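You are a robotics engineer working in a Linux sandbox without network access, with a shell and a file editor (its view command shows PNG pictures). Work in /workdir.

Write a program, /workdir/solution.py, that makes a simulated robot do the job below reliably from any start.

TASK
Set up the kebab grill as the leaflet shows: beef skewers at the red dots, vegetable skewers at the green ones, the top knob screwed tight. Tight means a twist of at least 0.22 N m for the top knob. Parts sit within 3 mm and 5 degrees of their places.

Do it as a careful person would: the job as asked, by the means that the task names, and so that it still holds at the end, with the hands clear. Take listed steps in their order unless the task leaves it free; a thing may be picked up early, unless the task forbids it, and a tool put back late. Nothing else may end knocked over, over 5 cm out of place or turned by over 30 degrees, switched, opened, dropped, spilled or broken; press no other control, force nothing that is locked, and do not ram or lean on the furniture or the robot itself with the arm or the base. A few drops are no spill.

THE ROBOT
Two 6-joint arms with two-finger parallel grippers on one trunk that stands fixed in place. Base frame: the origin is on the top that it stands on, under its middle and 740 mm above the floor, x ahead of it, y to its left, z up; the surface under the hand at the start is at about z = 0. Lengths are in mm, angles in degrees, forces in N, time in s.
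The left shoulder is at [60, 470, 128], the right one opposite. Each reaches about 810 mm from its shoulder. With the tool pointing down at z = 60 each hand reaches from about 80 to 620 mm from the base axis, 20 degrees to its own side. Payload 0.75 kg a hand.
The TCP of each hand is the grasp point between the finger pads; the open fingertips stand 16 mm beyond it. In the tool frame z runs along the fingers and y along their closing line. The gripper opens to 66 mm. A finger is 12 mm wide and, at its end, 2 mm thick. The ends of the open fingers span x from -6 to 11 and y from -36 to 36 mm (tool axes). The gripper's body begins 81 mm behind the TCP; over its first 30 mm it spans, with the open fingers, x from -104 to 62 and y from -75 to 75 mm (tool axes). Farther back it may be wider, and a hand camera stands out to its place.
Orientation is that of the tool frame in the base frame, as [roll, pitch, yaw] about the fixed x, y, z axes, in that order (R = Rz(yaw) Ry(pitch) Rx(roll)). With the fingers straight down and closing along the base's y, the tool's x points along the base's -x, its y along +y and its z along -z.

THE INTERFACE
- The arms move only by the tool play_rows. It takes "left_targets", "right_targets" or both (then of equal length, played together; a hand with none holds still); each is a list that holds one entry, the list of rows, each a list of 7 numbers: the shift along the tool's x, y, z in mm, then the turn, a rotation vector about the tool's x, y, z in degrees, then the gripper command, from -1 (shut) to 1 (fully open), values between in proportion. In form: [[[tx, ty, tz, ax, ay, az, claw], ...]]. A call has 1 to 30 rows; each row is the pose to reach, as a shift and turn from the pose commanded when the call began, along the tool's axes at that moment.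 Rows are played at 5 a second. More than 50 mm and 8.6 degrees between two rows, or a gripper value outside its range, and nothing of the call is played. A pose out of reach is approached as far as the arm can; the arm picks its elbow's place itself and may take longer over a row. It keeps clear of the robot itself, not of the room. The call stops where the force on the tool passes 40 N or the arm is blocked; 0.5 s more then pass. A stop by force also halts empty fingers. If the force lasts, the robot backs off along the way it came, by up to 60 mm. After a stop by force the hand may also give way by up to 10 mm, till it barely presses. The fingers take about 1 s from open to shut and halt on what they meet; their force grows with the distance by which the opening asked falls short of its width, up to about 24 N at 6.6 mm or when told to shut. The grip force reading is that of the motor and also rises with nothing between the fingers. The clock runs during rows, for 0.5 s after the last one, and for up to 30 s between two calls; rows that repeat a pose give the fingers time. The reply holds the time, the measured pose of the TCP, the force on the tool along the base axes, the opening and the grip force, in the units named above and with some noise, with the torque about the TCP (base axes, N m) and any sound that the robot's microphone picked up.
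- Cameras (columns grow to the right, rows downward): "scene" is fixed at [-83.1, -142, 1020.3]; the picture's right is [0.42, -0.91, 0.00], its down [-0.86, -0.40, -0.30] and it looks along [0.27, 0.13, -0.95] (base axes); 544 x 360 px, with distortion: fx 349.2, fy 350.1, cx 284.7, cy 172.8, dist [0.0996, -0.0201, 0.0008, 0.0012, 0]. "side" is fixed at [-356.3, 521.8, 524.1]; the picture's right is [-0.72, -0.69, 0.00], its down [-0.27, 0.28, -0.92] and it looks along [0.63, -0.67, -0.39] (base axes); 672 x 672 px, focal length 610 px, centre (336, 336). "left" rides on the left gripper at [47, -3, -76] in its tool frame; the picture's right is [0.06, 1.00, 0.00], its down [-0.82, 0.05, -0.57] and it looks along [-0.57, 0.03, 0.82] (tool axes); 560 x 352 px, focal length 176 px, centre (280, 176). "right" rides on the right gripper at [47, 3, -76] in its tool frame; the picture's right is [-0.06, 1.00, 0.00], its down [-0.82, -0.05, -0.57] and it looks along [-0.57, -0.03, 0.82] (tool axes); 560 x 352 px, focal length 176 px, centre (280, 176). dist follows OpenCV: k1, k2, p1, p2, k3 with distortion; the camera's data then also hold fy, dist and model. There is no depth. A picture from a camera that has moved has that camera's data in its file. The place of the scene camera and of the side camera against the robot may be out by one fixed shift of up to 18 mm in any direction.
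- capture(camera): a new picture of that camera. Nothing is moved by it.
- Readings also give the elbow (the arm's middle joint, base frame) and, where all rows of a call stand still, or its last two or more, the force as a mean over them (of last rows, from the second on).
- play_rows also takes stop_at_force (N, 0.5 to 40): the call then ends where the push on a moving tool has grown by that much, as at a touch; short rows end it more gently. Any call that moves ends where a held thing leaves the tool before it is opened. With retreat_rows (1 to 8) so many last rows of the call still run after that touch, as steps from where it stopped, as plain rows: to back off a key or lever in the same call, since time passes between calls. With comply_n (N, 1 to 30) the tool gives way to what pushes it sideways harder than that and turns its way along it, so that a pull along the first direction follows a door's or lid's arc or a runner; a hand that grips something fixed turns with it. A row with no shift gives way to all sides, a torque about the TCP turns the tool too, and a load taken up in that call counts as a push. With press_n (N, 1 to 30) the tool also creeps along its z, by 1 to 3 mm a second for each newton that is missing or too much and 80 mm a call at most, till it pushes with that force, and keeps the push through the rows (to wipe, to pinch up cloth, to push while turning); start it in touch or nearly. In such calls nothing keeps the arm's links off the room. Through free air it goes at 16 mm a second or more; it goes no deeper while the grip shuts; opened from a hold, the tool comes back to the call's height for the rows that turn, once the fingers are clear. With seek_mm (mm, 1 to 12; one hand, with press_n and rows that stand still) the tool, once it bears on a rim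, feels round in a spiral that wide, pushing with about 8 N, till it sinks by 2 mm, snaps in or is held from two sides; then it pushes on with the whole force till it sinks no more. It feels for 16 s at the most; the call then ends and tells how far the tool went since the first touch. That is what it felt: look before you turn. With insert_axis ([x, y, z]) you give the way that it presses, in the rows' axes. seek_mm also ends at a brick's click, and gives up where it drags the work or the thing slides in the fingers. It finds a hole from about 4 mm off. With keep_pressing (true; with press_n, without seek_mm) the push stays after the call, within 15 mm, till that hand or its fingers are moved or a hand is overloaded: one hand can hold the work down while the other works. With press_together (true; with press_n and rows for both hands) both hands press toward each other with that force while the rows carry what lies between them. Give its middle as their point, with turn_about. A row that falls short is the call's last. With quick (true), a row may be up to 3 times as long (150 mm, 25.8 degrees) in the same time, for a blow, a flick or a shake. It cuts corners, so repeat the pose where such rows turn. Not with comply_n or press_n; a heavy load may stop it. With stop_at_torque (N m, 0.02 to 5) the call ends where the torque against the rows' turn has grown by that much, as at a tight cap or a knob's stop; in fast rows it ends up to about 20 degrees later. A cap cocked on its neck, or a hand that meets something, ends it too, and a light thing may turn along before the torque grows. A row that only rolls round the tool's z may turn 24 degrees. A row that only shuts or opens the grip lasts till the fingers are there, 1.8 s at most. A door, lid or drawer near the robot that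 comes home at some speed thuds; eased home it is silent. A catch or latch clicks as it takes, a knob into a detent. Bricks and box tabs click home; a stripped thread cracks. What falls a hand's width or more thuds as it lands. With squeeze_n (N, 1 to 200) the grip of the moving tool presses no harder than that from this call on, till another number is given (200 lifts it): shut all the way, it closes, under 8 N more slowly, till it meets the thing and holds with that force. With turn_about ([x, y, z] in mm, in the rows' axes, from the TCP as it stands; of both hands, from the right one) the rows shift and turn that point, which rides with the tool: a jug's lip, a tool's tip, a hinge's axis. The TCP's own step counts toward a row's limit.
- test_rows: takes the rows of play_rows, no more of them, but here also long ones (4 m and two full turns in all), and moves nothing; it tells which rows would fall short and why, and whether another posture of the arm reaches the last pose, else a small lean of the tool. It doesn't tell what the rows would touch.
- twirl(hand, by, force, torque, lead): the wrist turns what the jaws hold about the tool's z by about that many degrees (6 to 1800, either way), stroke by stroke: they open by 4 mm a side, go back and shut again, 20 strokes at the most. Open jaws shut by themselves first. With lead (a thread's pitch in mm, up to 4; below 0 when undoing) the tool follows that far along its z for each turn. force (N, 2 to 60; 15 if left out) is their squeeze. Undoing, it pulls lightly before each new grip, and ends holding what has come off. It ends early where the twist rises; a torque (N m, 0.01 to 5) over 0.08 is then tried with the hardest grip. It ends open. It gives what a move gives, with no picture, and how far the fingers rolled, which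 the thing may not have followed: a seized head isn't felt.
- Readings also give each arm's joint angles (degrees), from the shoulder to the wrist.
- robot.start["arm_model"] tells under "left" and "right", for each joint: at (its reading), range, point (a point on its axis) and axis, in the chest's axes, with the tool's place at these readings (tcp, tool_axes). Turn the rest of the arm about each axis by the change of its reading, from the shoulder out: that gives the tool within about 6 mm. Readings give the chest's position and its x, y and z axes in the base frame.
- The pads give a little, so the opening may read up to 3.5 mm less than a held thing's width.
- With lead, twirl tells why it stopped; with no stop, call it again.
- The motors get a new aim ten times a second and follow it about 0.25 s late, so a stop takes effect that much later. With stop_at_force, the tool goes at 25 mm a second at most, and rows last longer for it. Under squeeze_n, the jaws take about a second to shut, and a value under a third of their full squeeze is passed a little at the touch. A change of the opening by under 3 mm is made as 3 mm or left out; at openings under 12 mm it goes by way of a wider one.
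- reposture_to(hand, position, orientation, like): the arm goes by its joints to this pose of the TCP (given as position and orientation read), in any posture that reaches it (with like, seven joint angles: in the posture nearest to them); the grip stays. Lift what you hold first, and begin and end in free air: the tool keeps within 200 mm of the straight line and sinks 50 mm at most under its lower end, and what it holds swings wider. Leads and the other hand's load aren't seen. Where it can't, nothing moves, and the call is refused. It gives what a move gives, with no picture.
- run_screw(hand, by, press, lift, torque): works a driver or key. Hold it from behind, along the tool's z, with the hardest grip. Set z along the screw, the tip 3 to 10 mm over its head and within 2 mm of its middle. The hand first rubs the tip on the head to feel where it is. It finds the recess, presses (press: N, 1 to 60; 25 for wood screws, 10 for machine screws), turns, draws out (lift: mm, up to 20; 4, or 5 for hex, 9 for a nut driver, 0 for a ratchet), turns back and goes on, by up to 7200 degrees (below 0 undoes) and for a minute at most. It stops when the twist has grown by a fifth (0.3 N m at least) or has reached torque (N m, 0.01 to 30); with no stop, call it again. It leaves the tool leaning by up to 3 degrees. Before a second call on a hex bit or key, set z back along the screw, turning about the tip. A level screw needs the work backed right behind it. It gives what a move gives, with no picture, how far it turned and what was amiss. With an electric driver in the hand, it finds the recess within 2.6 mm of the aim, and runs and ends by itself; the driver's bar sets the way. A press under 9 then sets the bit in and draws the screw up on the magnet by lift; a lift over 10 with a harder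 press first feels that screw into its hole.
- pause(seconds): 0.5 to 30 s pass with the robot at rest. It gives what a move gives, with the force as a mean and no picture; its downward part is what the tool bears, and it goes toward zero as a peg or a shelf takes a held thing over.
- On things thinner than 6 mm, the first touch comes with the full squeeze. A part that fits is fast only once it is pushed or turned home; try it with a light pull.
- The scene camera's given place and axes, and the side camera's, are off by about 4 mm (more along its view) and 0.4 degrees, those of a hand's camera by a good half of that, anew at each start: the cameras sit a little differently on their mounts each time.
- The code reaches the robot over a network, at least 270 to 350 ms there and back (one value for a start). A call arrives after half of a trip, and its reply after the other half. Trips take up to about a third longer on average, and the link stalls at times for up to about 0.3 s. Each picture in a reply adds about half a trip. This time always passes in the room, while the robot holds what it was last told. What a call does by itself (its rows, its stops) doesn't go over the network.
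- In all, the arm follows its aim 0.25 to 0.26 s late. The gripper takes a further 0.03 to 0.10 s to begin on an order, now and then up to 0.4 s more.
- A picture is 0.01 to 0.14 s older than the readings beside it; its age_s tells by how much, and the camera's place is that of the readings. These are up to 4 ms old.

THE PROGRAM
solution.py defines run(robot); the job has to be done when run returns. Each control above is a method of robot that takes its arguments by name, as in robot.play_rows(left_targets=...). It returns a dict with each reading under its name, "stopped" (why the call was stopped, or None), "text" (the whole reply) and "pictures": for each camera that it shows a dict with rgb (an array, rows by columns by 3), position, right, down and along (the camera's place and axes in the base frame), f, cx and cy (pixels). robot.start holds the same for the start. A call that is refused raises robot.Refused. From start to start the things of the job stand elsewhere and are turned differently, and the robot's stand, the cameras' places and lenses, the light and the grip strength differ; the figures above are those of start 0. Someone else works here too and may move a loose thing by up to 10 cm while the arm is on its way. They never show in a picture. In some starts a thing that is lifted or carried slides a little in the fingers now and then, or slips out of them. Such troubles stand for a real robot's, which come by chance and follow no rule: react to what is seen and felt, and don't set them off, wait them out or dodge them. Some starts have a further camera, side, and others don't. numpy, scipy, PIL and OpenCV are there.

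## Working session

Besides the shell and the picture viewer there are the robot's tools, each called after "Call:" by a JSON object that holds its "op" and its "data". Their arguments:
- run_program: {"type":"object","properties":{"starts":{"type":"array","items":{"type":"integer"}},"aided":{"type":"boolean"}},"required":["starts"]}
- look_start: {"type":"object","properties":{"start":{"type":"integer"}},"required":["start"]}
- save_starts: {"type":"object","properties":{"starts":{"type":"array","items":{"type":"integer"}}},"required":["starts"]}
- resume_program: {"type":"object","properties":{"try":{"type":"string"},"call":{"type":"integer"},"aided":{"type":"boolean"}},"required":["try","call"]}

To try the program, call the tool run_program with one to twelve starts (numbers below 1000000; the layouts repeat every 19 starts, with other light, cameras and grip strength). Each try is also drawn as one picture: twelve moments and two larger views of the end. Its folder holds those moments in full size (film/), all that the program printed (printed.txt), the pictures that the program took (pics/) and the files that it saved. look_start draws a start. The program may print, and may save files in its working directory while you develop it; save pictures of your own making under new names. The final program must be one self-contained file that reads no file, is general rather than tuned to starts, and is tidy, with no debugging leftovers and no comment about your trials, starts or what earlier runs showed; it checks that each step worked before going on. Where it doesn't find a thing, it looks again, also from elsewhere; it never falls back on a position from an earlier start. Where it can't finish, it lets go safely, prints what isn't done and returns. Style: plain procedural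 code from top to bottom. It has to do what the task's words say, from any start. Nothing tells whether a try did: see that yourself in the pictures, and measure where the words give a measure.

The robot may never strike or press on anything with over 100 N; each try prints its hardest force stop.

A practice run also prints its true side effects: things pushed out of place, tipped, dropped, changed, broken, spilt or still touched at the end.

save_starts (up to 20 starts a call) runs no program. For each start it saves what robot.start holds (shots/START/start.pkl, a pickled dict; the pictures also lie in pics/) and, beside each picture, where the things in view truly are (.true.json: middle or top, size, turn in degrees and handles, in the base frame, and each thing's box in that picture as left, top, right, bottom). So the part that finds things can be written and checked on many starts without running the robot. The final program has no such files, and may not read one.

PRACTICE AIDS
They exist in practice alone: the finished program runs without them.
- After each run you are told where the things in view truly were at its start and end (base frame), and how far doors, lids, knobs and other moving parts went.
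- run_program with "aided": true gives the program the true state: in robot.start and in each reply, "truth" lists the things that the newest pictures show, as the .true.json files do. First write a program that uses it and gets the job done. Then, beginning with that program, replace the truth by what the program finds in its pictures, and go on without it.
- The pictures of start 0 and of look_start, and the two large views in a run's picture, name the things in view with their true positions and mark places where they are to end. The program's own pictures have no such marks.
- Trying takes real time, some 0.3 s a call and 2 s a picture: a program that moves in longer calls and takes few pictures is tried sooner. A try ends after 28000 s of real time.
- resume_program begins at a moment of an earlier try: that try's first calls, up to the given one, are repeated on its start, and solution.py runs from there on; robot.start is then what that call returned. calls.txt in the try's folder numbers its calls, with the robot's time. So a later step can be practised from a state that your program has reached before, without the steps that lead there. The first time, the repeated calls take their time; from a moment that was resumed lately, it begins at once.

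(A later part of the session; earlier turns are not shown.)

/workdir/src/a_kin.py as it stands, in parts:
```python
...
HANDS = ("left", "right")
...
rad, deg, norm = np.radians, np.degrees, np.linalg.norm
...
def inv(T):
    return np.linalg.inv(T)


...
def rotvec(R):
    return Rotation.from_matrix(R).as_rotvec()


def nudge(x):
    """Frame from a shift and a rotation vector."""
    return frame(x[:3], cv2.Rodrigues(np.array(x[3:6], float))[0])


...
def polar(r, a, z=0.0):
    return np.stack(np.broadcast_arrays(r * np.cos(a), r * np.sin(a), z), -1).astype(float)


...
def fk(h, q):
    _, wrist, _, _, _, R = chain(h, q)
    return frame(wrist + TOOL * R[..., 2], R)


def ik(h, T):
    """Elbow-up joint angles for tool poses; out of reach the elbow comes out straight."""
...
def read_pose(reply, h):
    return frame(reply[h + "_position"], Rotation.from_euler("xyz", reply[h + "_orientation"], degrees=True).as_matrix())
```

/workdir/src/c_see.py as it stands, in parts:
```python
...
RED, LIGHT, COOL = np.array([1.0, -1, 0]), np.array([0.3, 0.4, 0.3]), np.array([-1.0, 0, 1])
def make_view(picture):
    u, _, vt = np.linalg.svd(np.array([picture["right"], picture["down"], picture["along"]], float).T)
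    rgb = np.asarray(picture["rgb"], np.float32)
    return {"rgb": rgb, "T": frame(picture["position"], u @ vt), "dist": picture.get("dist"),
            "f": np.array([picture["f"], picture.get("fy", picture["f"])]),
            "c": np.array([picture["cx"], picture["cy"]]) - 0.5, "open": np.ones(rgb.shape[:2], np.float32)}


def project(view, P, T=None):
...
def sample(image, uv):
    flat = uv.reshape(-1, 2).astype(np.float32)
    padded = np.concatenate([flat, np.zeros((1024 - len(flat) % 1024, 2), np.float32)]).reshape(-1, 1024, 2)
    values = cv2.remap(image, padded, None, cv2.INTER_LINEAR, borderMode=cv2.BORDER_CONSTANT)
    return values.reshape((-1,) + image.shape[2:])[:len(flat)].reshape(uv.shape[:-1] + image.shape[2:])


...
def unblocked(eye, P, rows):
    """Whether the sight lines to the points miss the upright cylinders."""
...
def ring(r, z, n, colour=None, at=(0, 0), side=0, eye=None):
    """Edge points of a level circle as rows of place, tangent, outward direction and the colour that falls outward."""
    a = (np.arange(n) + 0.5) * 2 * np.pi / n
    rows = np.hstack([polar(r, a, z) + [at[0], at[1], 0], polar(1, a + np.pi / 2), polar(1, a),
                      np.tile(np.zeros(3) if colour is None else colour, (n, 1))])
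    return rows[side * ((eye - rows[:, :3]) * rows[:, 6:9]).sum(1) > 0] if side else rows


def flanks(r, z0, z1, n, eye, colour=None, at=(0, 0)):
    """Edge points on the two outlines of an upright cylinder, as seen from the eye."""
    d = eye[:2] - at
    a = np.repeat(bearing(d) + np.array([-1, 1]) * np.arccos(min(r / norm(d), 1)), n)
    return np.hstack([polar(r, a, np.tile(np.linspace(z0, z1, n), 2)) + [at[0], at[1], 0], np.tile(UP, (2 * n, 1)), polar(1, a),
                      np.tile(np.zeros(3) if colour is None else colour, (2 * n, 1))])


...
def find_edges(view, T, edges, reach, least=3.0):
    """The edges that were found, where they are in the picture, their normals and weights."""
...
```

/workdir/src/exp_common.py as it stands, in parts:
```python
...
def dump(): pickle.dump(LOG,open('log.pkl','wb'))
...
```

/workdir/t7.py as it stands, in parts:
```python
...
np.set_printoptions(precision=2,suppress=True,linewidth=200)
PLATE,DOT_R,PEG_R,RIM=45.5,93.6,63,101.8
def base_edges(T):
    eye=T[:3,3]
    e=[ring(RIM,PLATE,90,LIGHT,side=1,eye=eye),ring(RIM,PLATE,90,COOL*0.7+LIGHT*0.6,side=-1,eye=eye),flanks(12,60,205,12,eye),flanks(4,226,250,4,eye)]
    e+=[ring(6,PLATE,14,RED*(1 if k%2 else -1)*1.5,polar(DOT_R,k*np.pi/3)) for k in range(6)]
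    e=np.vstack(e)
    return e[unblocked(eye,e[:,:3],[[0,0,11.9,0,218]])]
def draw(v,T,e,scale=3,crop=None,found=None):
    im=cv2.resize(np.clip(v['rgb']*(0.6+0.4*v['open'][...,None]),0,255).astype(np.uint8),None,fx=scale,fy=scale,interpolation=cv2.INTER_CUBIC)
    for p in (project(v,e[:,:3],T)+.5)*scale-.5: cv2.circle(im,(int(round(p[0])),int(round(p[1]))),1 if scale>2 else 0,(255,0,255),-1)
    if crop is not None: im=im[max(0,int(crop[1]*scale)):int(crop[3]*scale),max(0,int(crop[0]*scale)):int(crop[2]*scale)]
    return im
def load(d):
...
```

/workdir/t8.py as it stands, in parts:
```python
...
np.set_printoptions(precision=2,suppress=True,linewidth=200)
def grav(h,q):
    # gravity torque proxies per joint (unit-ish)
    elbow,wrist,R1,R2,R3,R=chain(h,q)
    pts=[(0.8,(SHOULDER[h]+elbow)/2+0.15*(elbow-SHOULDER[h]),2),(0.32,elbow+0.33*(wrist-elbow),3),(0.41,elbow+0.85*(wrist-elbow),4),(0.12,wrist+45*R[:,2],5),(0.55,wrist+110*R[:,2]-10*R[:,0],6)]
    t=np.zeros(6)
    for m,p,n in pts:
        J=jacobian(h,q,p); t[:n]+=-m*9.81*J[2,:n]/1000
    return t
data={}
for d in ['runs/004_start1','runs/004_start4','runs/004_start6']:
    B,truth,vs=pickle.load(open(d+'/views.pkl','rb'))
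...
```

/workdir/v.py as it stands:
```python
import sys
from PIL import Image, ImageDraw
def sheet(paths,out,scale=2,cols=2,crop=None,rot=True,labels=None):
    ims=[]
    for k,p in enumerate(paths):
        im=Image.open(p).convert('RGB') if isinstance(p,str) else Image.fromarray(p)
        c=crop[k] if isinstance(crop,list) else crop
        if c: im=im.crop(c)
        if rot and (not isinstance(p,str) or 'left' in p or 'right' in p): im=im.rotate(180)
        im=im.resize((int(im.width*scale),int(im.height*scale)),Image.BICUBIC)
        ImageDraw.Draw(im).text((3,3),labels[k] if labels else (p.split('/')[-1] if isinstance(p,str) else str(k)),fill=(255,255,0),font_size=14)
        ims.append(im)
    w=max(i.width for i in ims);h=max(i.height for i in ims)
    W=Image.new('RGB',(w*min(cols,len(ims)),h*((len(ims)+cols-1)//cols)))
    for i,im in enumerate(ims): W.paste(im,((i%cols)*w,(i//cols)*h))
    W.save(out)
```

```bash
cd /workdir && cat > t10.py <<'E'
exec(open('t7.py').read().split("if __name__")[0])
ims=[]
for d,idx in (('runs/004_start1',None),('runs/004_start4',None)):
    B,truth,vs=pickle.load(open(d+'/views.pkl','rb'))
    o=np.argsort([norm(v['Tb'][:3,3]-[0,0,45]) for v in vs])[:2]
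    for i in o:
        v=vs[i]; e=base_edges(v['Tb']); c=project(v,[0,0,45],v['Tb']); c=np.clip(c,[130,110],[430,242])
        ims.append(draw(v,v['Tb'],e,3,(c[0]-130,c[1]-110,c[0]+130,c[1]+110)))
sheet(ims,'view/a.png',1,2)
E
python t10.py
```

```text
(no output)
```

View /workdir/view/a.png

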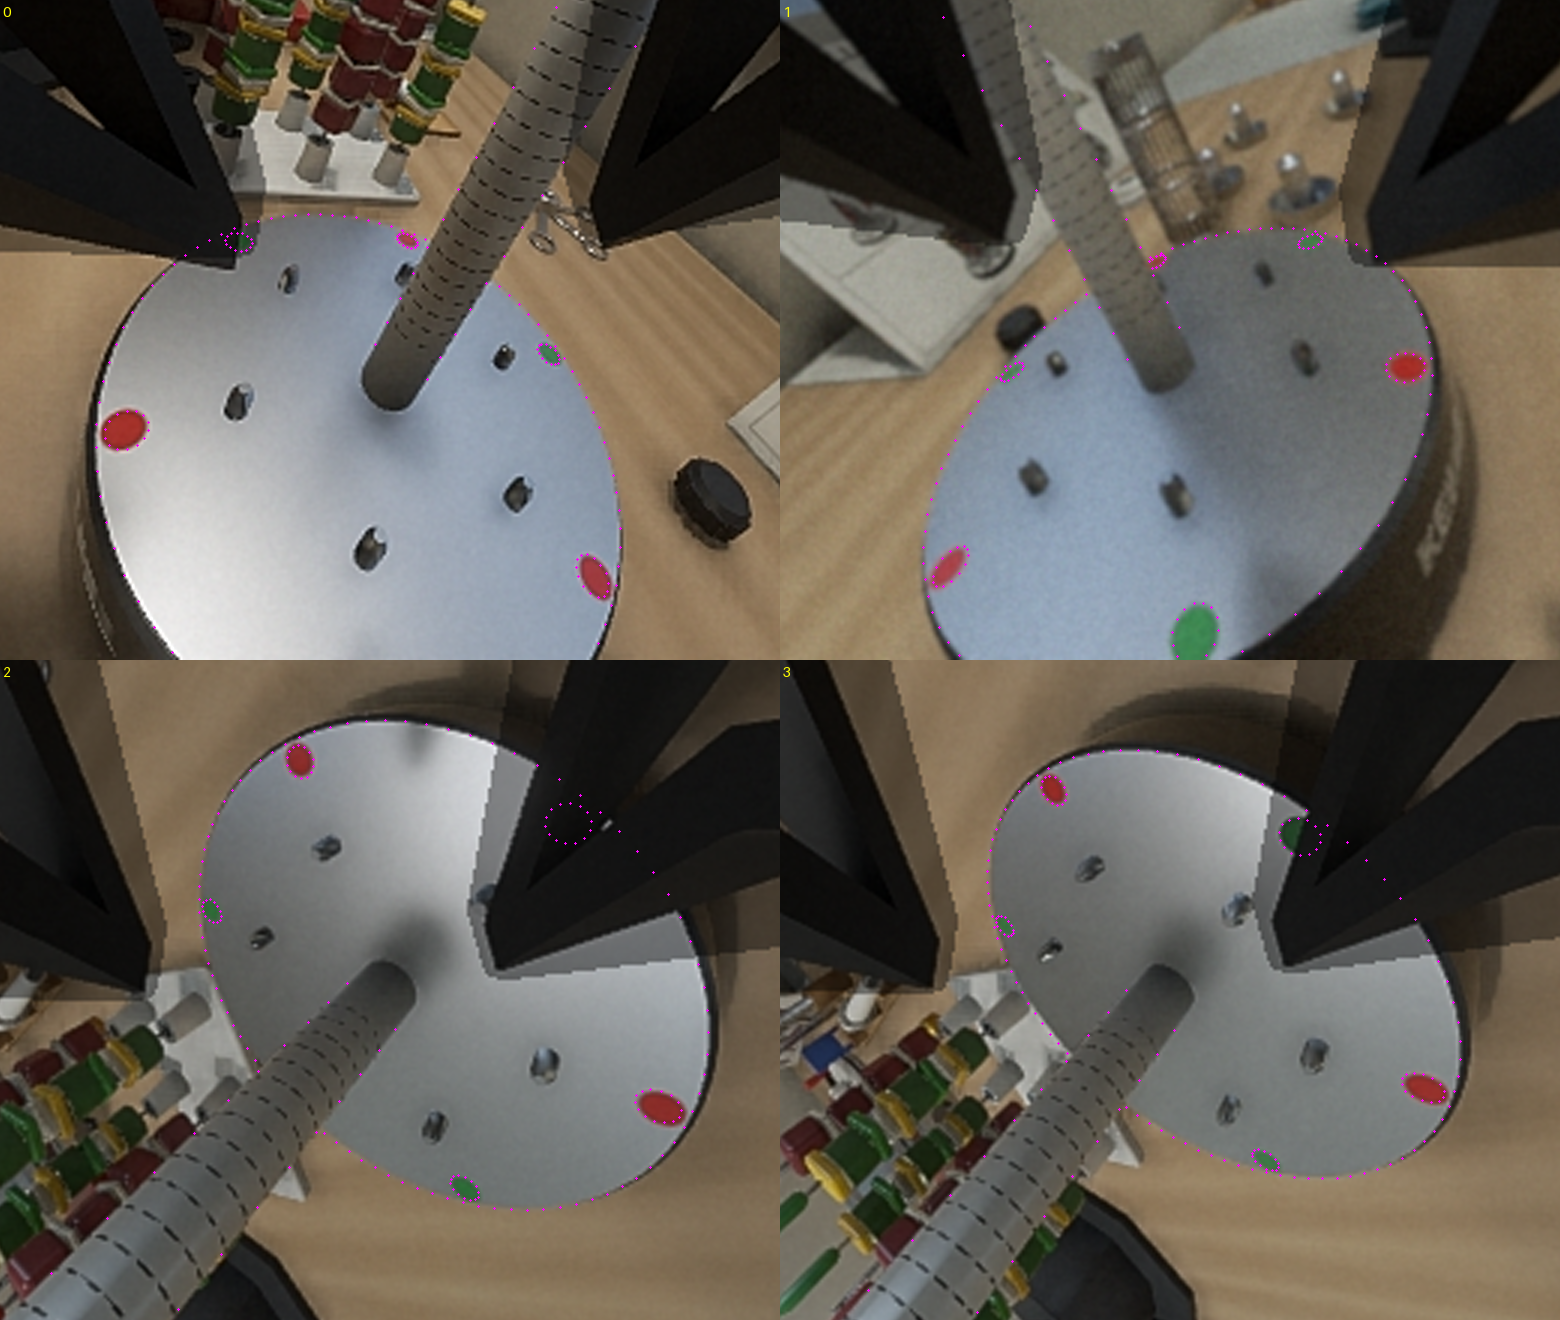

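```bash
cd /workdir && cat > t11.py <<'E'
exec(open('t7.py').read().split("PLATE,DOT_R")[0])
exec("def grav"+open('t8.py').read().split("def grav")[1].split("data={}")[0])
# bundle: dims shared, per run base pose + per arm params
names=['rimN','rimF','dotR','dotr','post','stud','footr','footz','postfoot']
D0=np.array([100,100,92,5.8,12,4,103,-44,0.])
def edges(T,D):
    eye=T[:3,3]; Z=45.5
    g=[ring(D[0],Z,90,LIGHT,side=1,eye=eye),ring(D[1],Z,90,COOL*0.7+LIGHT*0.6,side=-1,eye=eye),flanks(D[4],60,205,12,eye),flanks(D[5],226,250,4,eye),
       ring(D[4],Z+D[8],16,None,side=1,eye=eye)]
    g+=[ring(D[3],Z,14,RED*(1 if k%2 else -1)*1.5,polar(D[2],k*np.pi/3)) for k in range(6)]
    return np.vstack(g),np.concatenate([np.full(len(x),min(i,5)) for i,x in enumerate(g)])
runs=[]
for d in ['runs/004_start1','runs/004_start4','runs/004_start6']:
    B,truth,vs=pickle.load(open(d+'/views.pkl','rb'))
    for v in vs: v['g']=grav(v['h'],v['q'])
    runs.append((B,vs))
M=16
def cam(B,v,x):
    p=x[4:].reshape(2,M)[HANDS.index(v['h'])]
    return inv(B@nudge(np.r_[x[:3],0,0,x[3]/57.3]))@fk(v['h'],v['q']+rad(p[:6]+np.r_[0,p[6:10],0]*v['g']))@v['mount']@nudge(np.r_[p[10:13],rad(p[13:16])])
sig=np.r_[10,10,5,2,np.tile([5]*6+[1]*4+[3,3,3,.3,.3,.3],2)]
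X=[]
for B,vs in runs:
    def res(x):
        o=[]
        for v in vs:
            E=inv(v['Tb'])@cam(B,v,x); o.append(np.r_[E[:3,3],rotvec(E[:3,:3])*200])
        return np.r_[np.concatenate(o),x/sig]
    X.append(least_squares(res,np.zeros(4+2*M),max_nfev=4).x)
D=D0.copy(); X=np.array(X); nX=X.shape[1]
for reach in (4,3,2,1.5,1.5,1.5):
    A=np.zeros((len(D)+X.size,)*2); b=np.zeros(len(A)); stats=[]; 
    for r,(B,vs) in enumerate(runs):
        for v in vs:
            T=cam(B,v,X[r]); e,lab=edges(T,D); keep=unblocked(T[:3,3],e[:,:3],[[0,0,11.8,0,218]])&(sample(v['open'],project(v,e[:,:3],T))>.99)
            e2=np.c_[e[keep]]; f,uv,n,w=find_edges(v,T,e2,reach)
            idx=np.flatnonzero(keep)[[int(np.flatnonzero((e2[:,:3]==p).all(1))[0]) for p in f[:,:3]]]
            m=lambda P,T:((project(v,P,T)-uv)*n).sum(1)
            r0=m(e[idx,:3],T); J=np.zeros((len(r0),len(A)))
            for j in range(len(D)):
                DD=D.copy(); DD[j]+=1e-4; ee=edges(T,DD)[0]
                if len(ee)==len(e): J[:,j]=(m(ee[idx,:3],T)-r0)/1e-4
            o=4+HANDS.index(v['h'])*M
            for j in list(range(4))+list(range(o,o+M)):
                y=X[r].copy(); y[j]+=1e-3; J[:,len(D)+r*nX+j]=(m(e[idx,:3],cam(B,v,y))-r0)/1e-3
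            w=w/(1+(r0/(0.3*reach))**2)**2/.35**2
            A+=(J.T*w)@J; b+=J.T@(w*r0); stats.append((lab[idx],r0,r,v['h']))
    s=np.r_[np.full(len(D),3.),np.tile(sig,3)]; dx=-np.linalg.solve(A+np.diag(s**-2),b+np.r_[D-D0,X.ravel()]/s**2)
    D+=dx[:len(D)]; X+=dx[len(D):].reshape(X.shape)
    lab=np.concatenate([s[0] for s in stats]); rr=np.concatenate([s[1] for s in stats])
    print(reach,dict(zip(names,D.round(2).tolist())),[(round(np.median(rr[lab==k]),2),round(1.48*np.median(np.abs(rr[lab==k])),2)) for k in range(6)])
for x in X: print(x[:4]); print(x[4:].reshape(2,M))
print([round(float(1.48*np.median(np.abs(s[1]))),2) for s in stats])
for r,(B,vs) in enumerate(runs):
    for v in vs: v['Tk']=cam(B,v,X[r])
    pickle.dump((B,X[r],vs),open('runs/004_start%d/kin.pkl'%(1,4,6)[r],'wb'))
E
time python t11.py
```

```text
4 {'rimN': 101.24, 'rimF': 100.7, 'dotR': 93.71, 'dotr': 5.23, 'post': 11.91, 'stud': 3.63, 'footr': 103.0, 'footz': -44.0, 'postfoot': 0.32} [(np.float64(-0.94), np.float64(1.55)), (np.float64(-0.93), np.float64(1.48)), (np.float64(0.07), np.float64(0.75)), (np.float64(0.96), np.float64(1.76)), (np.float64(0.54), np.float64(0.93)), (np.float64(0.44), np.float64(1.66))]
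3 {'rimN': 101.32, 'rimF': 100.77, 'dotR': 93.9, 'dotr': 5.36, 'post': 11.89, 'stud': 3.59, 'footr': 103.0, 'footz': -44.0, 'postfoot': 0.17} [(np.float64(-0.1), np.float64(0.32)), (np.float64(-0.18), np.float64(0.45)), (np.float64(0.01), np.float64(0.37)), (np.float64(0.36), np.float64(0.92)), (np.float64(0.09), np.float64(0.27)), (np.float64(-0.05), np.float64(0.42))]
2 {'rimN': 101.28, 'rimF': 100.74, 'dotR': 93.88, 'dotr': 5.39, 'post': 11.88, 'stud': 3.61, 'footr': 103.0, 'footz': -44.0, 'postfoot': 0.1} [(np.float64(-0.03), np.float64(0.21)), (np.float64(-0.04), np.float64(0.31)), (np.float64(-0.0), np.float64(0.28)), (np.float64(0.04), np.float64(0.74)), (np.float64(0.05), np.float64(0.2)), (np.float64(0.0), np.float64(0.28))]
1.5 {'rimN': 101.26, 'rimF': 100.72, 'dotR': 93.87, 'dotr': 5.4, 'post': 11.88, 'stud': 3.64, 'footr': 103.0, 'footz': -44.0, 'postfoot': 0.06} [(np.float64(-0.02), np.float64(0.19)), (np.float64(-0.01), np.float64(0.29)), (np.float64(-0.01), np.float64(0.26)), (np.float64(-0.03), np.float64(0.68)), (np.float64(0.05), np.float64(0.2)), (np.float64(0.02), np.float64(0.26))]
1.5 {'rimN': 101.24, 'rimF': 100.7, 'dotR': 93.86, 'dotr': 5.41, 'post': 11.88, 'stud': 3.67, 'footr': 103.0, 'footz': -44.0, 'postfoot': 0.04} [(np.float64(-0.02), np.float64(0.19)), (np.float64(0.0), np.float64(0.28)), (np.float64(-0.01), np.float64(0.26)), (np.float64(-0.02), np.float64(0.66)), (np.float64(0.05), np.float64(0.19)), (np.float64(0.02), np.float64(0.26))]
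1.5 {'rimN': 101.23, 'rimF': 100.69, 'dotR': 93.85, 'dotr': 5.41, 'post': 11.88, 'stud': 3.69, 'footr': 103.0, 'footz': -44.0, 'postfoot': 0.03} [(np.float64(-0.01), np.float64(0.18)), (np.float64(0.0), np.float64(0.28)), (np.float64(-0.01), np.float64(0.26)), (np.float64(-0.03), np.float64(0.65)), (np.float64(0.05), np.float64(0.2)), (np.float64(0.02), np.float64(0.25))]
[ 5.39 -1.53 -0.17 -0.39]
[[-0.25  0.04  0.54 -0.29 -2.88 -0.26 -0.01 -0.02 -0.11 -0.1   0.59  1.06  2.06  0.07 -0.01 -0.03]
 [ 0.38  0.08 -0.32 -1.98 -0.62 -0.44 -0.01  0.02  0.06  0.01 -0.11  1.1   1.88 -0.34 -0.01 -0.01]]
[ 1.71  8.28  1.03 -0.08]
[[-0.11 -0.17 -0.28  0.14 -2.26 -0.86  0.02  0.03  0.18  0.07  3.19  0.31  2.23 -0.13  0.07  0.02]
 [-0.97 -0.   -0.21  1.93 -0.87 -0.2   0.01 -0.02 -0.12 -0.29  0.11  0.32 -3.39 -0.23  0.05 -0.11]]
[-2.6  -2.18  0.65  0.23]
[[ 0.53 -0.03  0.23 -2.35 -0.25 -0.45 -0.01 -0.   -0.24 -0.1   1.24 -0.12 -0.97 -0.11 -0.    0.06]
 [ 1.8   0.14 -0.11 -4.86  0.18 -5.07 -0.   -0.06 -0.02  0.07 -0.23  1.4   3.19  0.02  0.05 -0.01]]
[0.46, 0.4, 0.43, 0.49, 0.3, 0.33, 0.33, 0.36, 0.28, 0.32, 0.3, 0.34, 0.3, 0.4, 0.43, 0.41, 0.53, 0.6, 0.4, 0.33, 0.29, 0.46, 0.23, 0.22, 0.17, 0.22, 0.19, 0.23, 0.16, 0.23, 0.26, 0.22, 0.17, 0.26, 0.2, 0.2, 0.26, 0.35, 0.26, 0.29, 0.18, 0.25, 0.28, 0.23, 0.21, 0.22, 0.24, 0.24, 0.25, 0.21, 0.18, 0.14, 0.2, 0.31, 0.25, 0.2, 0.29, 0.2, 0.14, 0.24, 0.18, 0.22, 0.25, 0.38, 0.24, 0.23, 0.25, 0.26, 0.42, 0.38, 0.29, 0.26, 0.21, 0.19, 0.4, 0.17, 0.24, 0.19, 0.15, 0.22, 0.21, 0.26, 0.32, 0.24, 0.21, 0.31, 0.27, 0.21, 0.34, 0.16, 0.26, 0.19, 0.2, 0.15, 0.31, 0.29, 0.26, 0.2, 0.2, 0.21, 0.18, 0.19, 0.24, 0.22, 0.3, 0.19, 0.17, 0.21, 0.18, 0.18, 0.5, 0.45, 0.49, 0.41, 0.16, 0.54, 0.2, 0.19, 0.25, 0.21, 0.22, 0.15, 0.23, 0.21, 0.21, 0.28, 0.4, 0.55, 0.3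, 0.36, 0.25, 0.39]
real	0m24.888s
user	0m40.293s
sys	0m1.710s
```

```bash
cd /workdir
cat > t12.py <<'E'
exec(open('t7.py').read().split("PLATE,DOT_R")[0])
ims=[]
for s in range(19):
    st=pickle.load(open('shots/%d/start.pkl'%s,'rb')); v=make_view(st['pictures']['scene'])
    X,Y=np.meshgrid(np.arange(750,-100,-2.5),np.arange(560,-560,-2.5),indexing='ij')
    ims.append(np.clip(sample(v['rgb'],project(v,np.stack([X,Y,0*X+10],-1))),0,255).astype(np.uint8))
sheet(ims,'view/a.png',1,4,rot=False)
E
python t12.py
```

```text
(no output)
```

View /workdir/view/a.png

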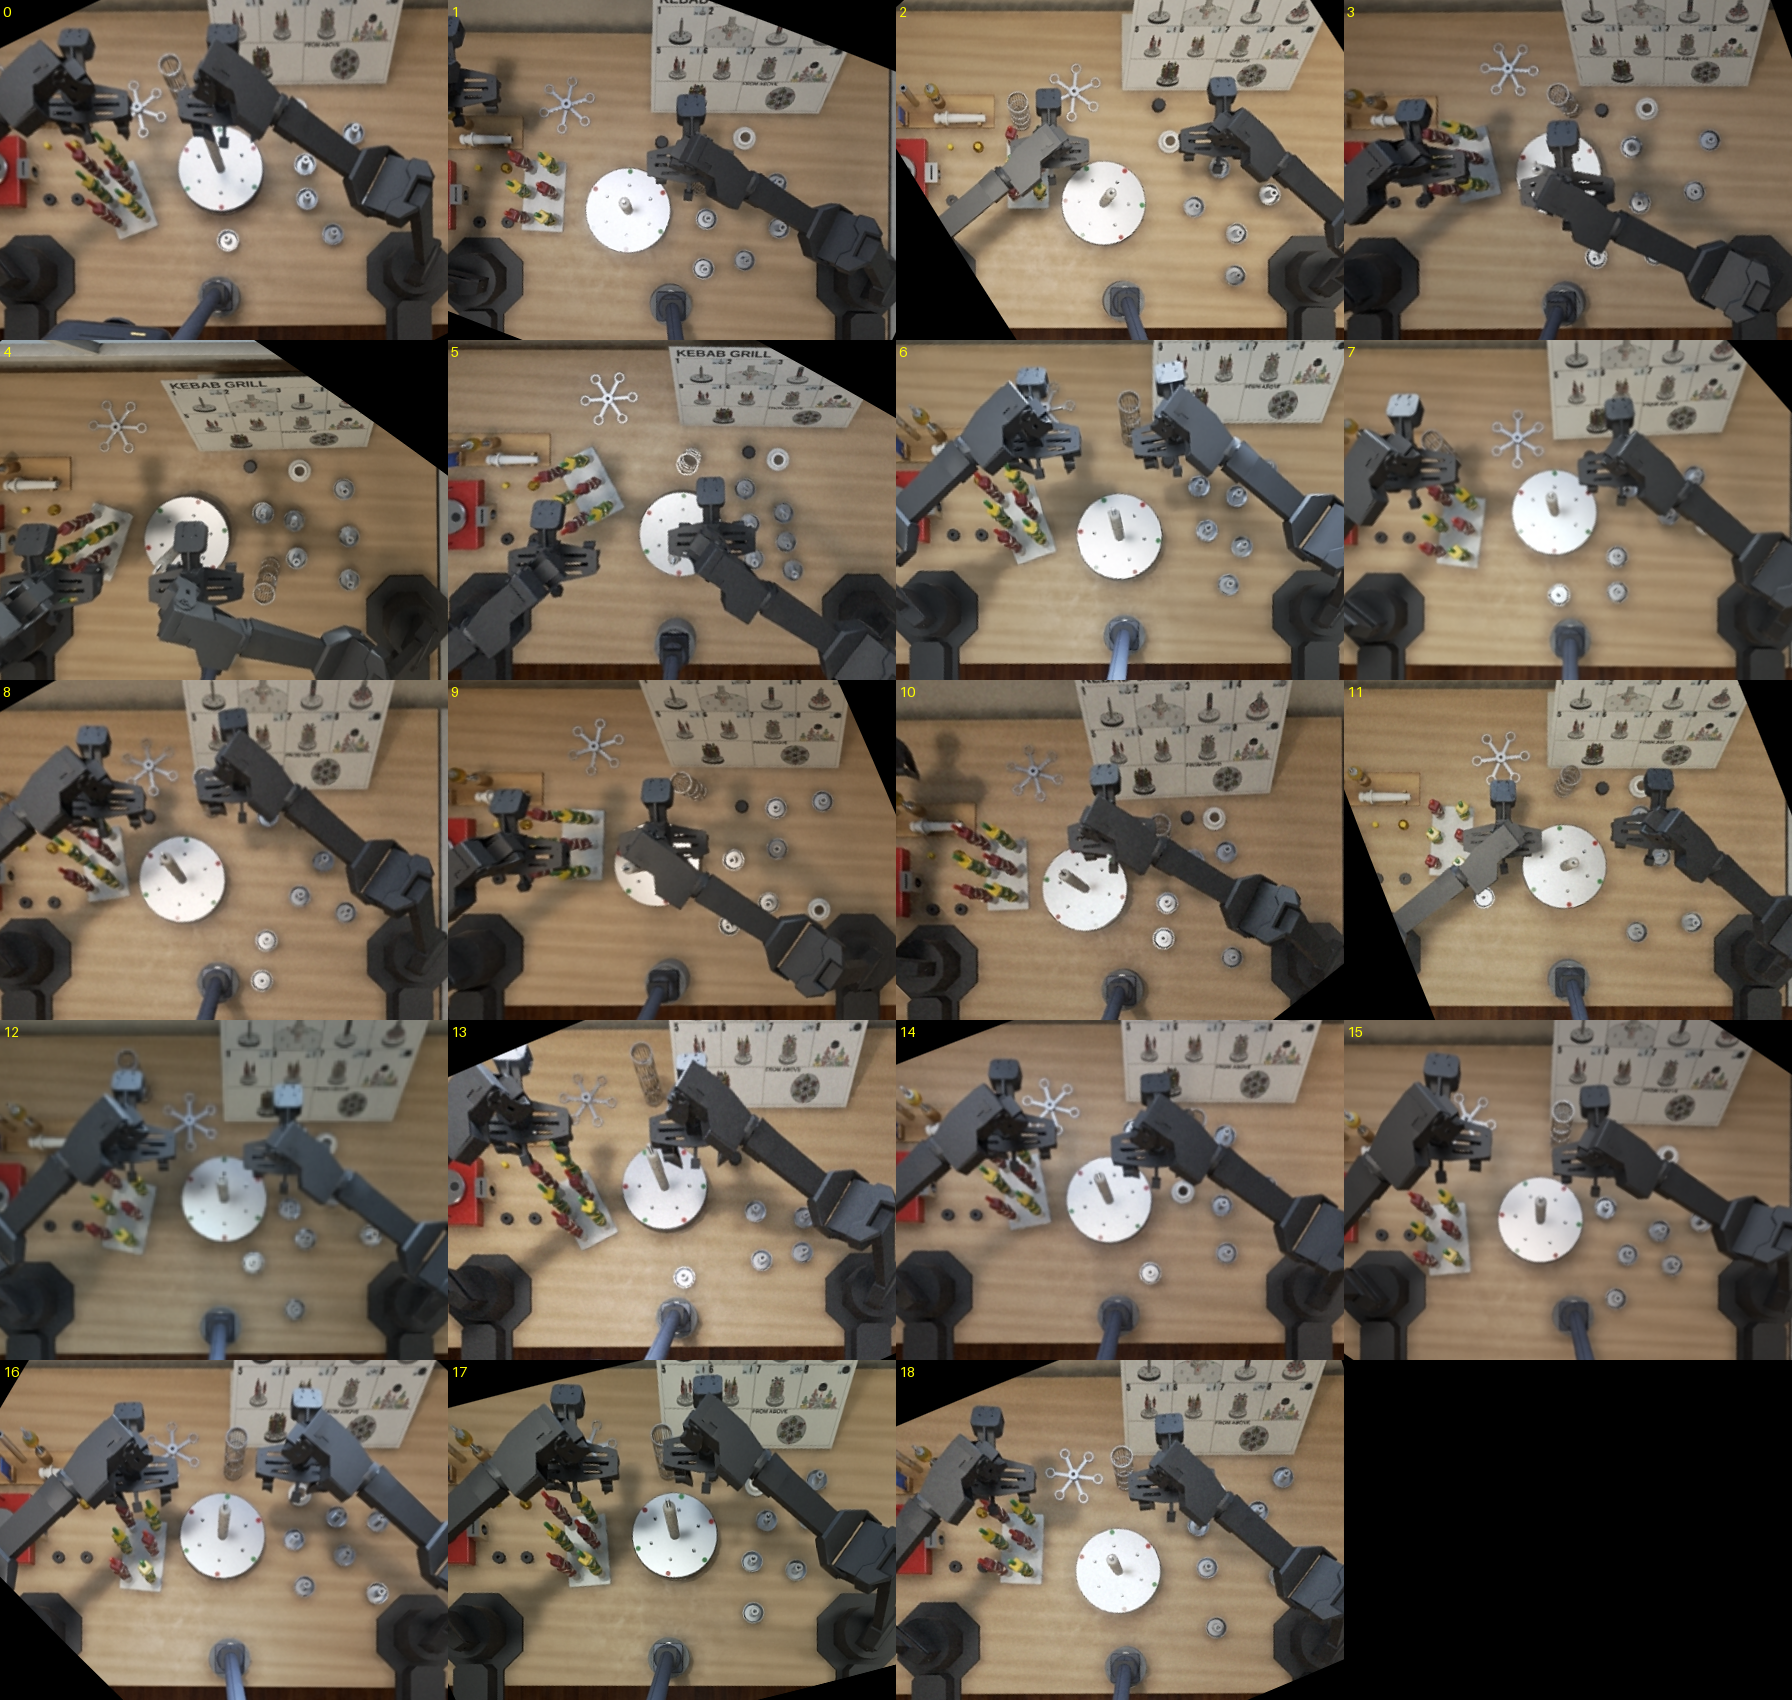

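```bash
cd /workdir && cat > t13.py <<'E'
exec(open('src/a_kin.py').read())
exec("def grav"+open('t8.py').read().split("def grav")[1].split("data={}")[0])
import pickle
np.set_printoptions(precision=2,suppress=True,linewidth=200)
for s in (1,4,6):
    B,X,vs=pickle.load(open('runs/004_start%d/kin.pkl'%s,'rb'))
    LOG=pickle.load(open('runs/004_start%d/log.pkl'%s,'rb'))
    for h in HANDS:
        rows=[]; prev=None
        for n,k,o,c in LOG:
            if n=='play_rows' or n=='reposture_to':
                qc=ik(h,c[h]['cmd']); q=ik(h,read_pose(o,h))
                if prev is not None and np.abs(qc-prev).max()>1e-6: rows.append((q,deg(q-qc),deg(qc-prev),grav(h,q)))
                prev=qc
        q,e,d,g=map(np.array,zip(*rows)); out=[]
        for j in range(6):
            m=np.abs(d[:,j])>3; A=np.c_[np.ones(len(d)),g[:,j],np.sign(d[:,j]),np.sign(d[:,j])*np.abs(g[:,j])][m]
            if j in(0,5): A=A[:,[0,2]]
            x=least_squares(lambda x:A@x-e[m,j],np.zeros(A.shape[1]),loss='soft_l1',f_scale=.1).x
            r=A@x-e[m,j]; out.append('%s sd%.2f mx%.2f'%(x,1.48*np.median(np.abs(r)),np.abs(r).max()))
        print(s,h,len(q),' | '.join(out))
print(g.mean(0),g.std(0))
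E
python t13.py; sed -n 1,80p src/exp2.py; cat t1.py | head -50
```

```text
1 left 25 [-0.03 -0.35] sd0.28 mx0.89 | [ 0.06  0.16 -0.16 -0.1 ] sd0.13 mx0.78 | [ 0.22  0.11 -0.65  0.04] sd0.24 mx0.68 | [-0.    0.83 -0.4   0.65] sd0.16 mx0.36 | [ 0.01  0.55 -0.17  0.22] sd0.15 mx0.47 | [-0.03 -0.37] sd0.24 mx0.75
1 right 28 [-0.01 -0.27] sd0.08 mx1.76 | [-0.05  0.19 -0.35 -0.05] sd0.11 mx0.32 | [-1.66  0.63  1.51 -0.57] sd0.24 mx0.63 | [-0.05  0.65 -0.15 -0.  ] sd0.21 mx0.75 | [ 0.04  0.81 -0.08 -0.11] sd0.19 mx0.56 | [ 0.03 -0.31] sd0.25 mx1.32
4 left 25 [ 0.02 -0.26] sd0.13 mx0.82 | [ 0.09  0.15 -0.18 -0.09] sd0.17 mx0.36 | [-1.37  0.56  1.27 -0.51] sd0.17 mx0.51 | [ 0.06  0.86 -0.28  0.17] sd0.19 mx0.38 | [ 0.05  0.35 -0.09  0.22] sd0.08 mx0.25 | [-0.05 -0.24] sd0.14 mx0.61
4 right 27 [ 0.01 -0.27] sd0.08 mx0.90 | [-0.24  0.21 -0.45 -0.03] sd0.07 mx0.29 | [ 0.4   0.04 -0.35 -0.02] sd0.17 mx0.60 | [-0.02  1.04 -0.01 -0.5 ] sd0.12 mx0.41 | [ 0.02  0.42  0.04 -0.68] sd0.19 mx0.39 | [ 0.11 -0.46] sd0.17 mx0.96
6 left 25 [-0.02 -0.31] sd0.09 mx0.15 | [ 0.08  0.17 -0.04 -0.12] sd0.11 mx0.24 | [ 2.13 -0.45 -0.92  0.12] sd0.10 mx0.41 | [ 0.05  0.7   0.05 -0.39] sd0.13 mx0.28 | [ 0.01  0.49 -0.25  0.43] sd0.14 mx0.41 | [-0.03 -0.38] sd0.16 mx0.38
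6 right 30 [ 0.02 -0.29] sd0.11 mx0.70 | [ 0.02  0.18 -0.22 -0.08] sd0.11 mx0.38 | [ 0.43  0.03 -0.52  0.01] sd0.15 mx0.91 | [ 0.04  0.91 -0.05 -0.1 ] sd0.20 mx0.75 | [-0.01  0.86 -0.05 -0.19] sd0.24 mx0.34 | [-0.   -0.47] sd0.28 mx0.83
[0.   4.09 3.4  0.02 0.1  0.01] [0.   1.69 0.16 0.26 0.22 0.02]
def run(robot):
    robot=Rec(robot)
    try: main(robot)
    finally: dump()
def main(robot):
    r=robot.start
    t0=time.time()
    for h in HANDS: CMD[h]=read_pose(r,h)
    r=repost(robot,'left',P(290,250,300,-50,10)); print(r['text'])
    r=repost(robot,'right',P(280,-170,300,50,10))
    # friction
    for base in [P(280,-170,300,50,10),P(330,-170,150,50,30)]:
        go(robot,'right',base); q0=ik('right',base)
        for a in list(np.arange(0.25,2.1,0.25))+list(np.arange(1.75,-2.1,-0.25))+list(np.arange(-1.75,0.1,0.25)):
            r=play(robot,'right',[fk('right',q0+np.radians(a)*np.array([1,1,-1,1,1,1]))])
            print('fr %5.2f'%a,np.degrees(ik('right',read_pose(r,'right'))-q0).round(2),r['right_force'],r['right_moment'])
    print('real',time.time()-t0)
    go(robot,'right',P(280,-170,300,50,10))
    # views of the base
    for T in [P(300,-90,290,60,10),P(250,-130,200,70,20),P(330,-140,150,90,10),P(190,-100,160,30,0),P(250,-130,300,70,20),P(300,-70,300,60,35,90),P(280,-110,300,60,40,170),P(260,-160,150,60,40,170),P(260,-160,300,60,40,170),P(280,-170,300,50,10)]:
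        go(robot,'right',T); robot.capture(camera='right')
    go(robot,'right',P(200,-300,300,50,10))
    for T in [P(300,90,280,-60,10),P(330,60,290,-60,30),P(220,60,290,-20,10),P(300,70,300,-60,35,-90),P(280,90,300,-60,40,-170),P(280,200,330,-60,10)]:
        go(robot,'left',T); robot.capture(camera='left')
    print('real',time.time()-t0)
    robot.capture(camera='scene');robot.capture(camera='side')
    # the left gripper seen by the right camera
    eye=np.array([280,-60,400.])
    T=cam_pose('right',robot.start['pictures']['right'],robot.start,eye,[280,200,400]); print(T)
    go(robot,'right',T)
    for az in (0,-90,-170):
        go(robot,'left',P(280,200,320,az,0)); robot.capture(camera='right'); robot.capture(camera='side')
    print('real',time.time()-t0)
import sys; sys.path.insert(0,'src')
from vis0 import *
import pickle, itertools
from v import sheet
np.set_printoptions(precision=2,suppress=True,linewidth=200)
LOG=pickle.load(open('runs/003_start0/log.pkl','rb'))
views=[]
last=None
for n,k,o,c in LOG:
    if 'clock' in o: last=o
    if n=='capture' and k['camera'] in HANDS:
        v=make_view(o['pictures'][k['camera']]); v['h']=k['camera']; v['r']=last; views.append(v)
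views=views[:16]
B=frame([310,-8,0],rz(np.radians(1)))
D=apply(B,circle(92,36,6)); kinds='grgrgr'
ims=[]
for v in views:
    ds=dots(v); uv=project(v,D)
    best=None
    for i in range(6):
        for k,p,a in ds:
            if k!=kinds[i] or np.linalg.norm(p-uv[i])>30: continue
            s=p-uv[i]; m=[]
            for j in range(6):
                c=[(np.linalg.norm(q-uv[j]-s),tuple(q)) for kk,q,_ in ds if kk==kinds[j]]
                if c and min(c)[0]<8: m.append((j,min(c)[1],min(c)[0]))
            sc=sum(10-x[2] for x in m)
            if best is None or sc>best[0]: best=(sc,m)
    m=best[1] if best else []
    v['m']=m
    T0=v['T']
    f=lambda x: np.r_[(project(v,D[[j for j,_,_ in m]],T0@delta(x))-np.array([p for _,p,_ in m])).ravel()/0.2,x[:3]/15,x[3:]/0.1]
    if len(m)>=3:
        s=least_squares(f,np.zeros(6)); v['Tt']=T0@delta(s.x)
        print(v['h'],len(m),'res',np.abs(s.fun[:-6]).max().round(1)*0.2,(v['Tt'][:3,3]-T0[:3,3]),np.degrees(T0[:3,:3]@s.x[3:]))
    else: v['Tt']=T0
    c=project(v,[310,-8,90],v['Tt'])
    ims.append(draw(v,[apply(B,circle(100,36)),apply(B,circle(103,0)),apply(B,circle(12,36,16)),apply(B,circle(12,222,16)),apply(B,circle(4,254,8)),apply(B,circle(62,36,6)),apply(B,circle(62,48,6))],3,v['Tt'],(c[0]-88,c[1]-100,c[0]+88,c[1]+100),[p for _,p,_ in m]))
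sheet([ims[i] for i in (0,1,2,5,7,14)],'view/a.png',1,3)
pickle.dump(views,open('views003.pkl','wb'))
```

```bash
cd /workdir && grep '^fr' runs/003_start0/printed.txt | cut -c1-150; sed -n 1,12p runs/003_start0/calls.txt | cut -c1-200
```

```text
fr  0.25 [0.23 1.4  0.12 0.1  0.27 0.25] [2.6, 3.3, 2.5] [0.02, 0.02, 0.0]
fr  0.50 [0.26 1.37 0.1  0.29 0.51 0.38] [1.0, 1.0, 0.6] [-0.06, -0.04, 0.02]
fr  0.75 [0.56 1.32 0.2  0.46 0.75 0.8 ] [-0.2, -1.5, -2.2] [0.0, -0.06, 0.02]
fr  1.00 [ 0.61  1.34 -0.2   0.87  1.09  0.77] [-2.1, -2.3, -2.6] [0.02, -0.03, -0.03]
fr  1.25 [ 0.97  1.37 -0.27  0.96  1.13  0.84] [-1.1, -1.8, -1.3] [0.01, -0.02, 0.04]
fr  1.50 [ 1.06  1.61 -0.35  1.36  1.33  1.16] [-1.0, -3.6, -1.9] [0.04, -0.04, 0.03]
fr  1.75 [ 1.36  1.88 -0.61  1.73  1.57  1.59] [-1.7, -3.3, -1.9] [0.05, -0.06, 0.03]
fr  2.00 [ 1.68  2.21 -0.96  1.87  2.08  1.74] [-1.3, -2.2, -2.2] [0.02, -0.09, -0.01]
fr  1.75 [ 1.73  2.26 -1.06  1.81  1.63  1.76] [1.3, 0.0, -0.2] [-0.02, 0.06, 0.0]
fr  1.50 [ 1.65  2.29 -0.99  1.71  1.44  1.68] [1.3, 2.7, 2.5] [-0.03, 0.04, -0.04]
fr  1.25 [ 1.39  2.23 -0.92  1.55  1.35  1.3 ] [1.1, 2.2, 1.0] [-0.05, 0.04, -0.05]
fr  1.00 [ 1.23  2.03 -0.54  1.04  0.93  1.1 ] [2.5, 3.4, 2.1] [-0.02, 0.09, -0.01]
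fr  0.75 [ 1.01  2.01 -0.48  0.98  0.9   0.78] [1.0, 2.1, 0.9] [0.04, -0.03, -0.03]
fr  0.50 [ 0.79  1.84 -0.39  0.49  0.72  0.54] [2.5, 3.0, 2.5] [-0.05, 0.06, 0.02]
fr  0.25 [ 0.4   1.71 -0.17  0.48  0.53  0.54] [1.8, 3.0, 1.7] [-0.01, 0.02, -0.01]
fr  0.00 [0.24 1.38 0.11 0.12 0.21 0.06] [2.2, 4.1, 2.4] [-0.07, 0.06, -0.04]
fr -0.25 [-0.26  1.16  0.25 -0.04  0.1  -0.34] [3.3, 3.6, 1.7] [-0.04, 0.06, -0.04]
fr -0.50 [-0.25  0.73  0.67 -0.24 -0.29 -0.54] [1.7, 2.6, 2.0] [-0.06, 0.03, -0.02]
fr -0.75 [-0.41  0.38  1.01 -0.67 -0.65 -0.51] [1.4, 2.5, 2.0] [-0.02, 0.08, -0.04]
fr -1.00 [-0.97  0.22  1.22 -0.61 -0.81 -0.86] [1.6, 3.6, 2.1] [-0.04, 0.04, -0.05]
fr -1.25 [-0.99 -0.03  1.36 -1.01 -0.97 -0.99] [1.3, 1.9, 2.0] [-0.04, 0.1, -0.01]
fr -1.50 [-1.12 -0.27  1.59 -1.29 -1.35 -1.22] [2.7, 2.8, 1.6] [-0.01, 0.09, -0.04]
fr -1.75 [-1.63 -0.36  1.77 -1.3  -1.46 -1.71] [1.8, 2.1, 0.9] [0.01, -0.01, -0.02]
fr -2.00 [-1.67 -0.82  2.14 -1.58 -1.87 -1.94] [2.4, 2.5, 2.7] [-0.03, 0.08, 0.0]
fr -1.75 [-1.65 -0.85  2.22 -1.69 -1.61 -1.84] [0.1, 0.8, 1.2] [0.03, -0.04, 0.06]
fr -1.50 [-1.68 -0.88  2.24 -1.65 -1.59 -1.47] [0.6, 0.3, 0.7] [-0.03, 0.03, 0.05]
fr -1.25 [-1.49 -0.84  2.12 -1.37 -1.53 -1.38] [0.7, 0.2, 0.3] [-0.03, 0.07, 0.03]
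fr -1.00 [-1.16 -0.85  2.14 -1.3  -0.93 -1.07] [-1.4, -3.1, -1.9] [-0.03, -0.06, 0.0]
fr -0.75 [-1.06 -0.84  2.16 -1.05 -0.97 -0.77] [-1.2, -1.8, -2.6] [-0.07, 0.0, 0.03]
fr -0.50 [-0.92 -0.42  1.73 -0.45 -0.68 -0.61] [-2.7, -2.3, -2.9] [0.0, -0.01, -0.01]
fr -0.25 [-0.57 -0.3   1.69 -0.44 -0.67 -0.66] [-1.3, -2.5, -2.5] [0.02, -0.01, 0.06]
fr  0.00 [-0.21  0.2   1.18 -0.1  -0.17 -0.09] [-0.4, -1.4, -1.5] [-0.04, 0.0, 0.02]
fr  0.25 [ 0.29  1.28  0.07  0.46  0.27 -0.14] [1.6, 1.5, 0.1] [-0.06, 0.04, 0.0]
fr  0.50 [0.32 1.28 0.08 0.05 0.43 0.82] [1.2, 0.1, -0.5] [0.06, -0.05, 0.01]
fr  0.75 [0.37 1.27 0.08 0.66 0.47 0.58] [0.9, 0.0, -0.1] [0.0, -0.03, 0.0]
fr  1.00 [0.76 1.29 0.07 0.99 0.75 1.02] [0.0, -1.2, 0.2] [0.02, -0.04, -0.01]
fr  1.25 [ 0.96  1.45 -0.29  1.12  1.44  1.3 ] [-1.2, -2.7, -0.7] [-0.01, -0.01, 0.02]
fr  1.50 [ 1.23  1.77 -0.37  1.64  1.41  1.22] [-1.8, -1.9, 1.0] [-0.08, 0.03, 0.0]
fr  1.75 [ 1.48  1.93 -0.57  1.47  1.63  1.77] [-1.2, -2.5, -0.2] [0.04, -0.04, 0.02]
fr  2.00 [ 1.66  2.22 -0.84  1.95  2.01  1.77] [-2.2, -2.4, -0.4] [0.01, -0.06, 0.03]
fr  1.75 [ 1.67  2.2  -0.84  1.79  1.91  1.89] [-0.9, -1.7, -0.2] [-0.07, 0.04, 0.03]
fr  1.50 [ 1.67  2.22 -0.94  1.74  1.92  1.39] [-0.4, -0.3, -0.7] [-0.03, 0.04, 0.02]
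fr  1.25 [ 1.66  2.22 -0.87  1.56  1.25  1.4 ] [0.7, 1.6, -0.4] [0.0, 0.08, -0.07]
fr  1.00 [ 1.51  2.23 -0.81  0.86  1.08  1.27] [2.2, 2.3, 0.1] [0.01, 0.08, 0.0]
fr  0.75 [ 1.    2.06 -0.65  1.08  1.01  0.64] [1.6, 3.2, -0.6] [0.0, -0.02, 0.02]
fr  0.50 [ 0.84  1.69 -0.26  0.98  0.69  0.48] [1.0, 2.8, -0.6] [-0.06, 0.07, -0.02]
fr  0.25 [0.67 1.55 0.02 0.32 0.34 0.3 ] [2.0, 3.5, -0.2] [-0.03, 0.08, -0.03]
fr  0.00 [ 0.23  1.17  0.16  0.41  0.39 -0.24] [1.7, 2.1, 0.1] [-0.01, 0.0, -0.03]
fr -0.25 [ 0.12  0.87  0.57 -0.18 -0.14  0.04] [2.1, 2.5, 0.5] [-0.05, 0.09, 0.03]
fr -0.50 [-0.01  0.65  0.82 -0.7  -0.4  -0.02] [2.3, 1.8, -0.1] [0.02, 0.01, -0.03]
fr -0.75 [-0.5   0.54  0.81 -0.48 -0.38 -0.78] [1.4, 1.5, 0.7] [0.01, -0.03, 0.02]
fr -1.00 [-0.96  0.27  1.1  -0.4  -0.7  -1.43] [2.1, 2.3, -0.1] [-0.07, 0.04, 0.01]
fr -1.25 [-0.97 -0.08  1.31 -1.12 -0.73 -1.47] [2.3, 1.9, 0.4] [-0.03, 0.05, -0.01]
fr -1.50 [-1.12 -0.37  1.76 -1.34 -1.31 -1.5 ] [2.4, 2.0, 0.0] [0.01, 0.02, -0.03]
fr -1.75 [-1.41 -0.63  1.88 -1.73 -1.42 -1.77] [2.6, 3.4, 0.7] [-0.05, 0.02, -0.03]
fr -2.00 [-1.83 -1.04  2.39 -1.63 -1.95 -2.37] [1.9, 2.6, -0.6] [-0.05, 0.05, 0.03]
fr -1.75 [-1.83 -1.08  2.47 -2.01 -1.77 -1.56] [1.0, -0.1, 0.7] [0.04, -0.07, 0.0]
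fr -1.50 [-1.8  -1.06  2.38 -1.46 -1.65 -1.37] [-1.0, -1.0, -1.1] [0.06, -0.05, 0.01]
fr -1.25 [-1.73 -1.06  2.36 -1.29 -1.52 -1.54] [-1.3, -1.7, -0.5] [0.0, -0.06, 0.01]
fr -1.00 [-1.14 -0.72  1.95 -1.63 -0.73 -0.52] [-0.7, -2.4, -1.2] [0.04, 0.0, 0.05]
fr -0.75 [-1.08 -0.56  1.9  -1.2  -0.71 -0.64] [-1.8, -2.1, -1.0] [-0.02, -0.04, 0.03]
fr -0.50 [-0.57 -0.37  1.81 -1.11 -0.8  -0.08] [-2.2, -2.1, -0.3] [-0.02, -0.06, 0.08]
fr -0.25 [-0.39  0.02  1.34 -0.64 -0.29  0.04] [-1.6, -2.4, -1.2] [0.0, -0.08, 0.01]
fr  0.00 [-0.14  0.09  1.18 -0.43 -0.19  0.37] [-0.7, -2.0, -0.5] [-0.09, 0.02, 0.04]
1 1.7 s reposture_to
2 3.5 s reposture_to
3 4.6 s play_rows
4 5.7 s play_rows
5 6.8 s play_rows
6 7.9 s play_rows
7 9.0 s play_rows
8 10.0 s play_rows
9 11.2 s play_rows
10 12.3 s play_rows
11 13.3 s play_rows
12 14.5 s play_rows
```

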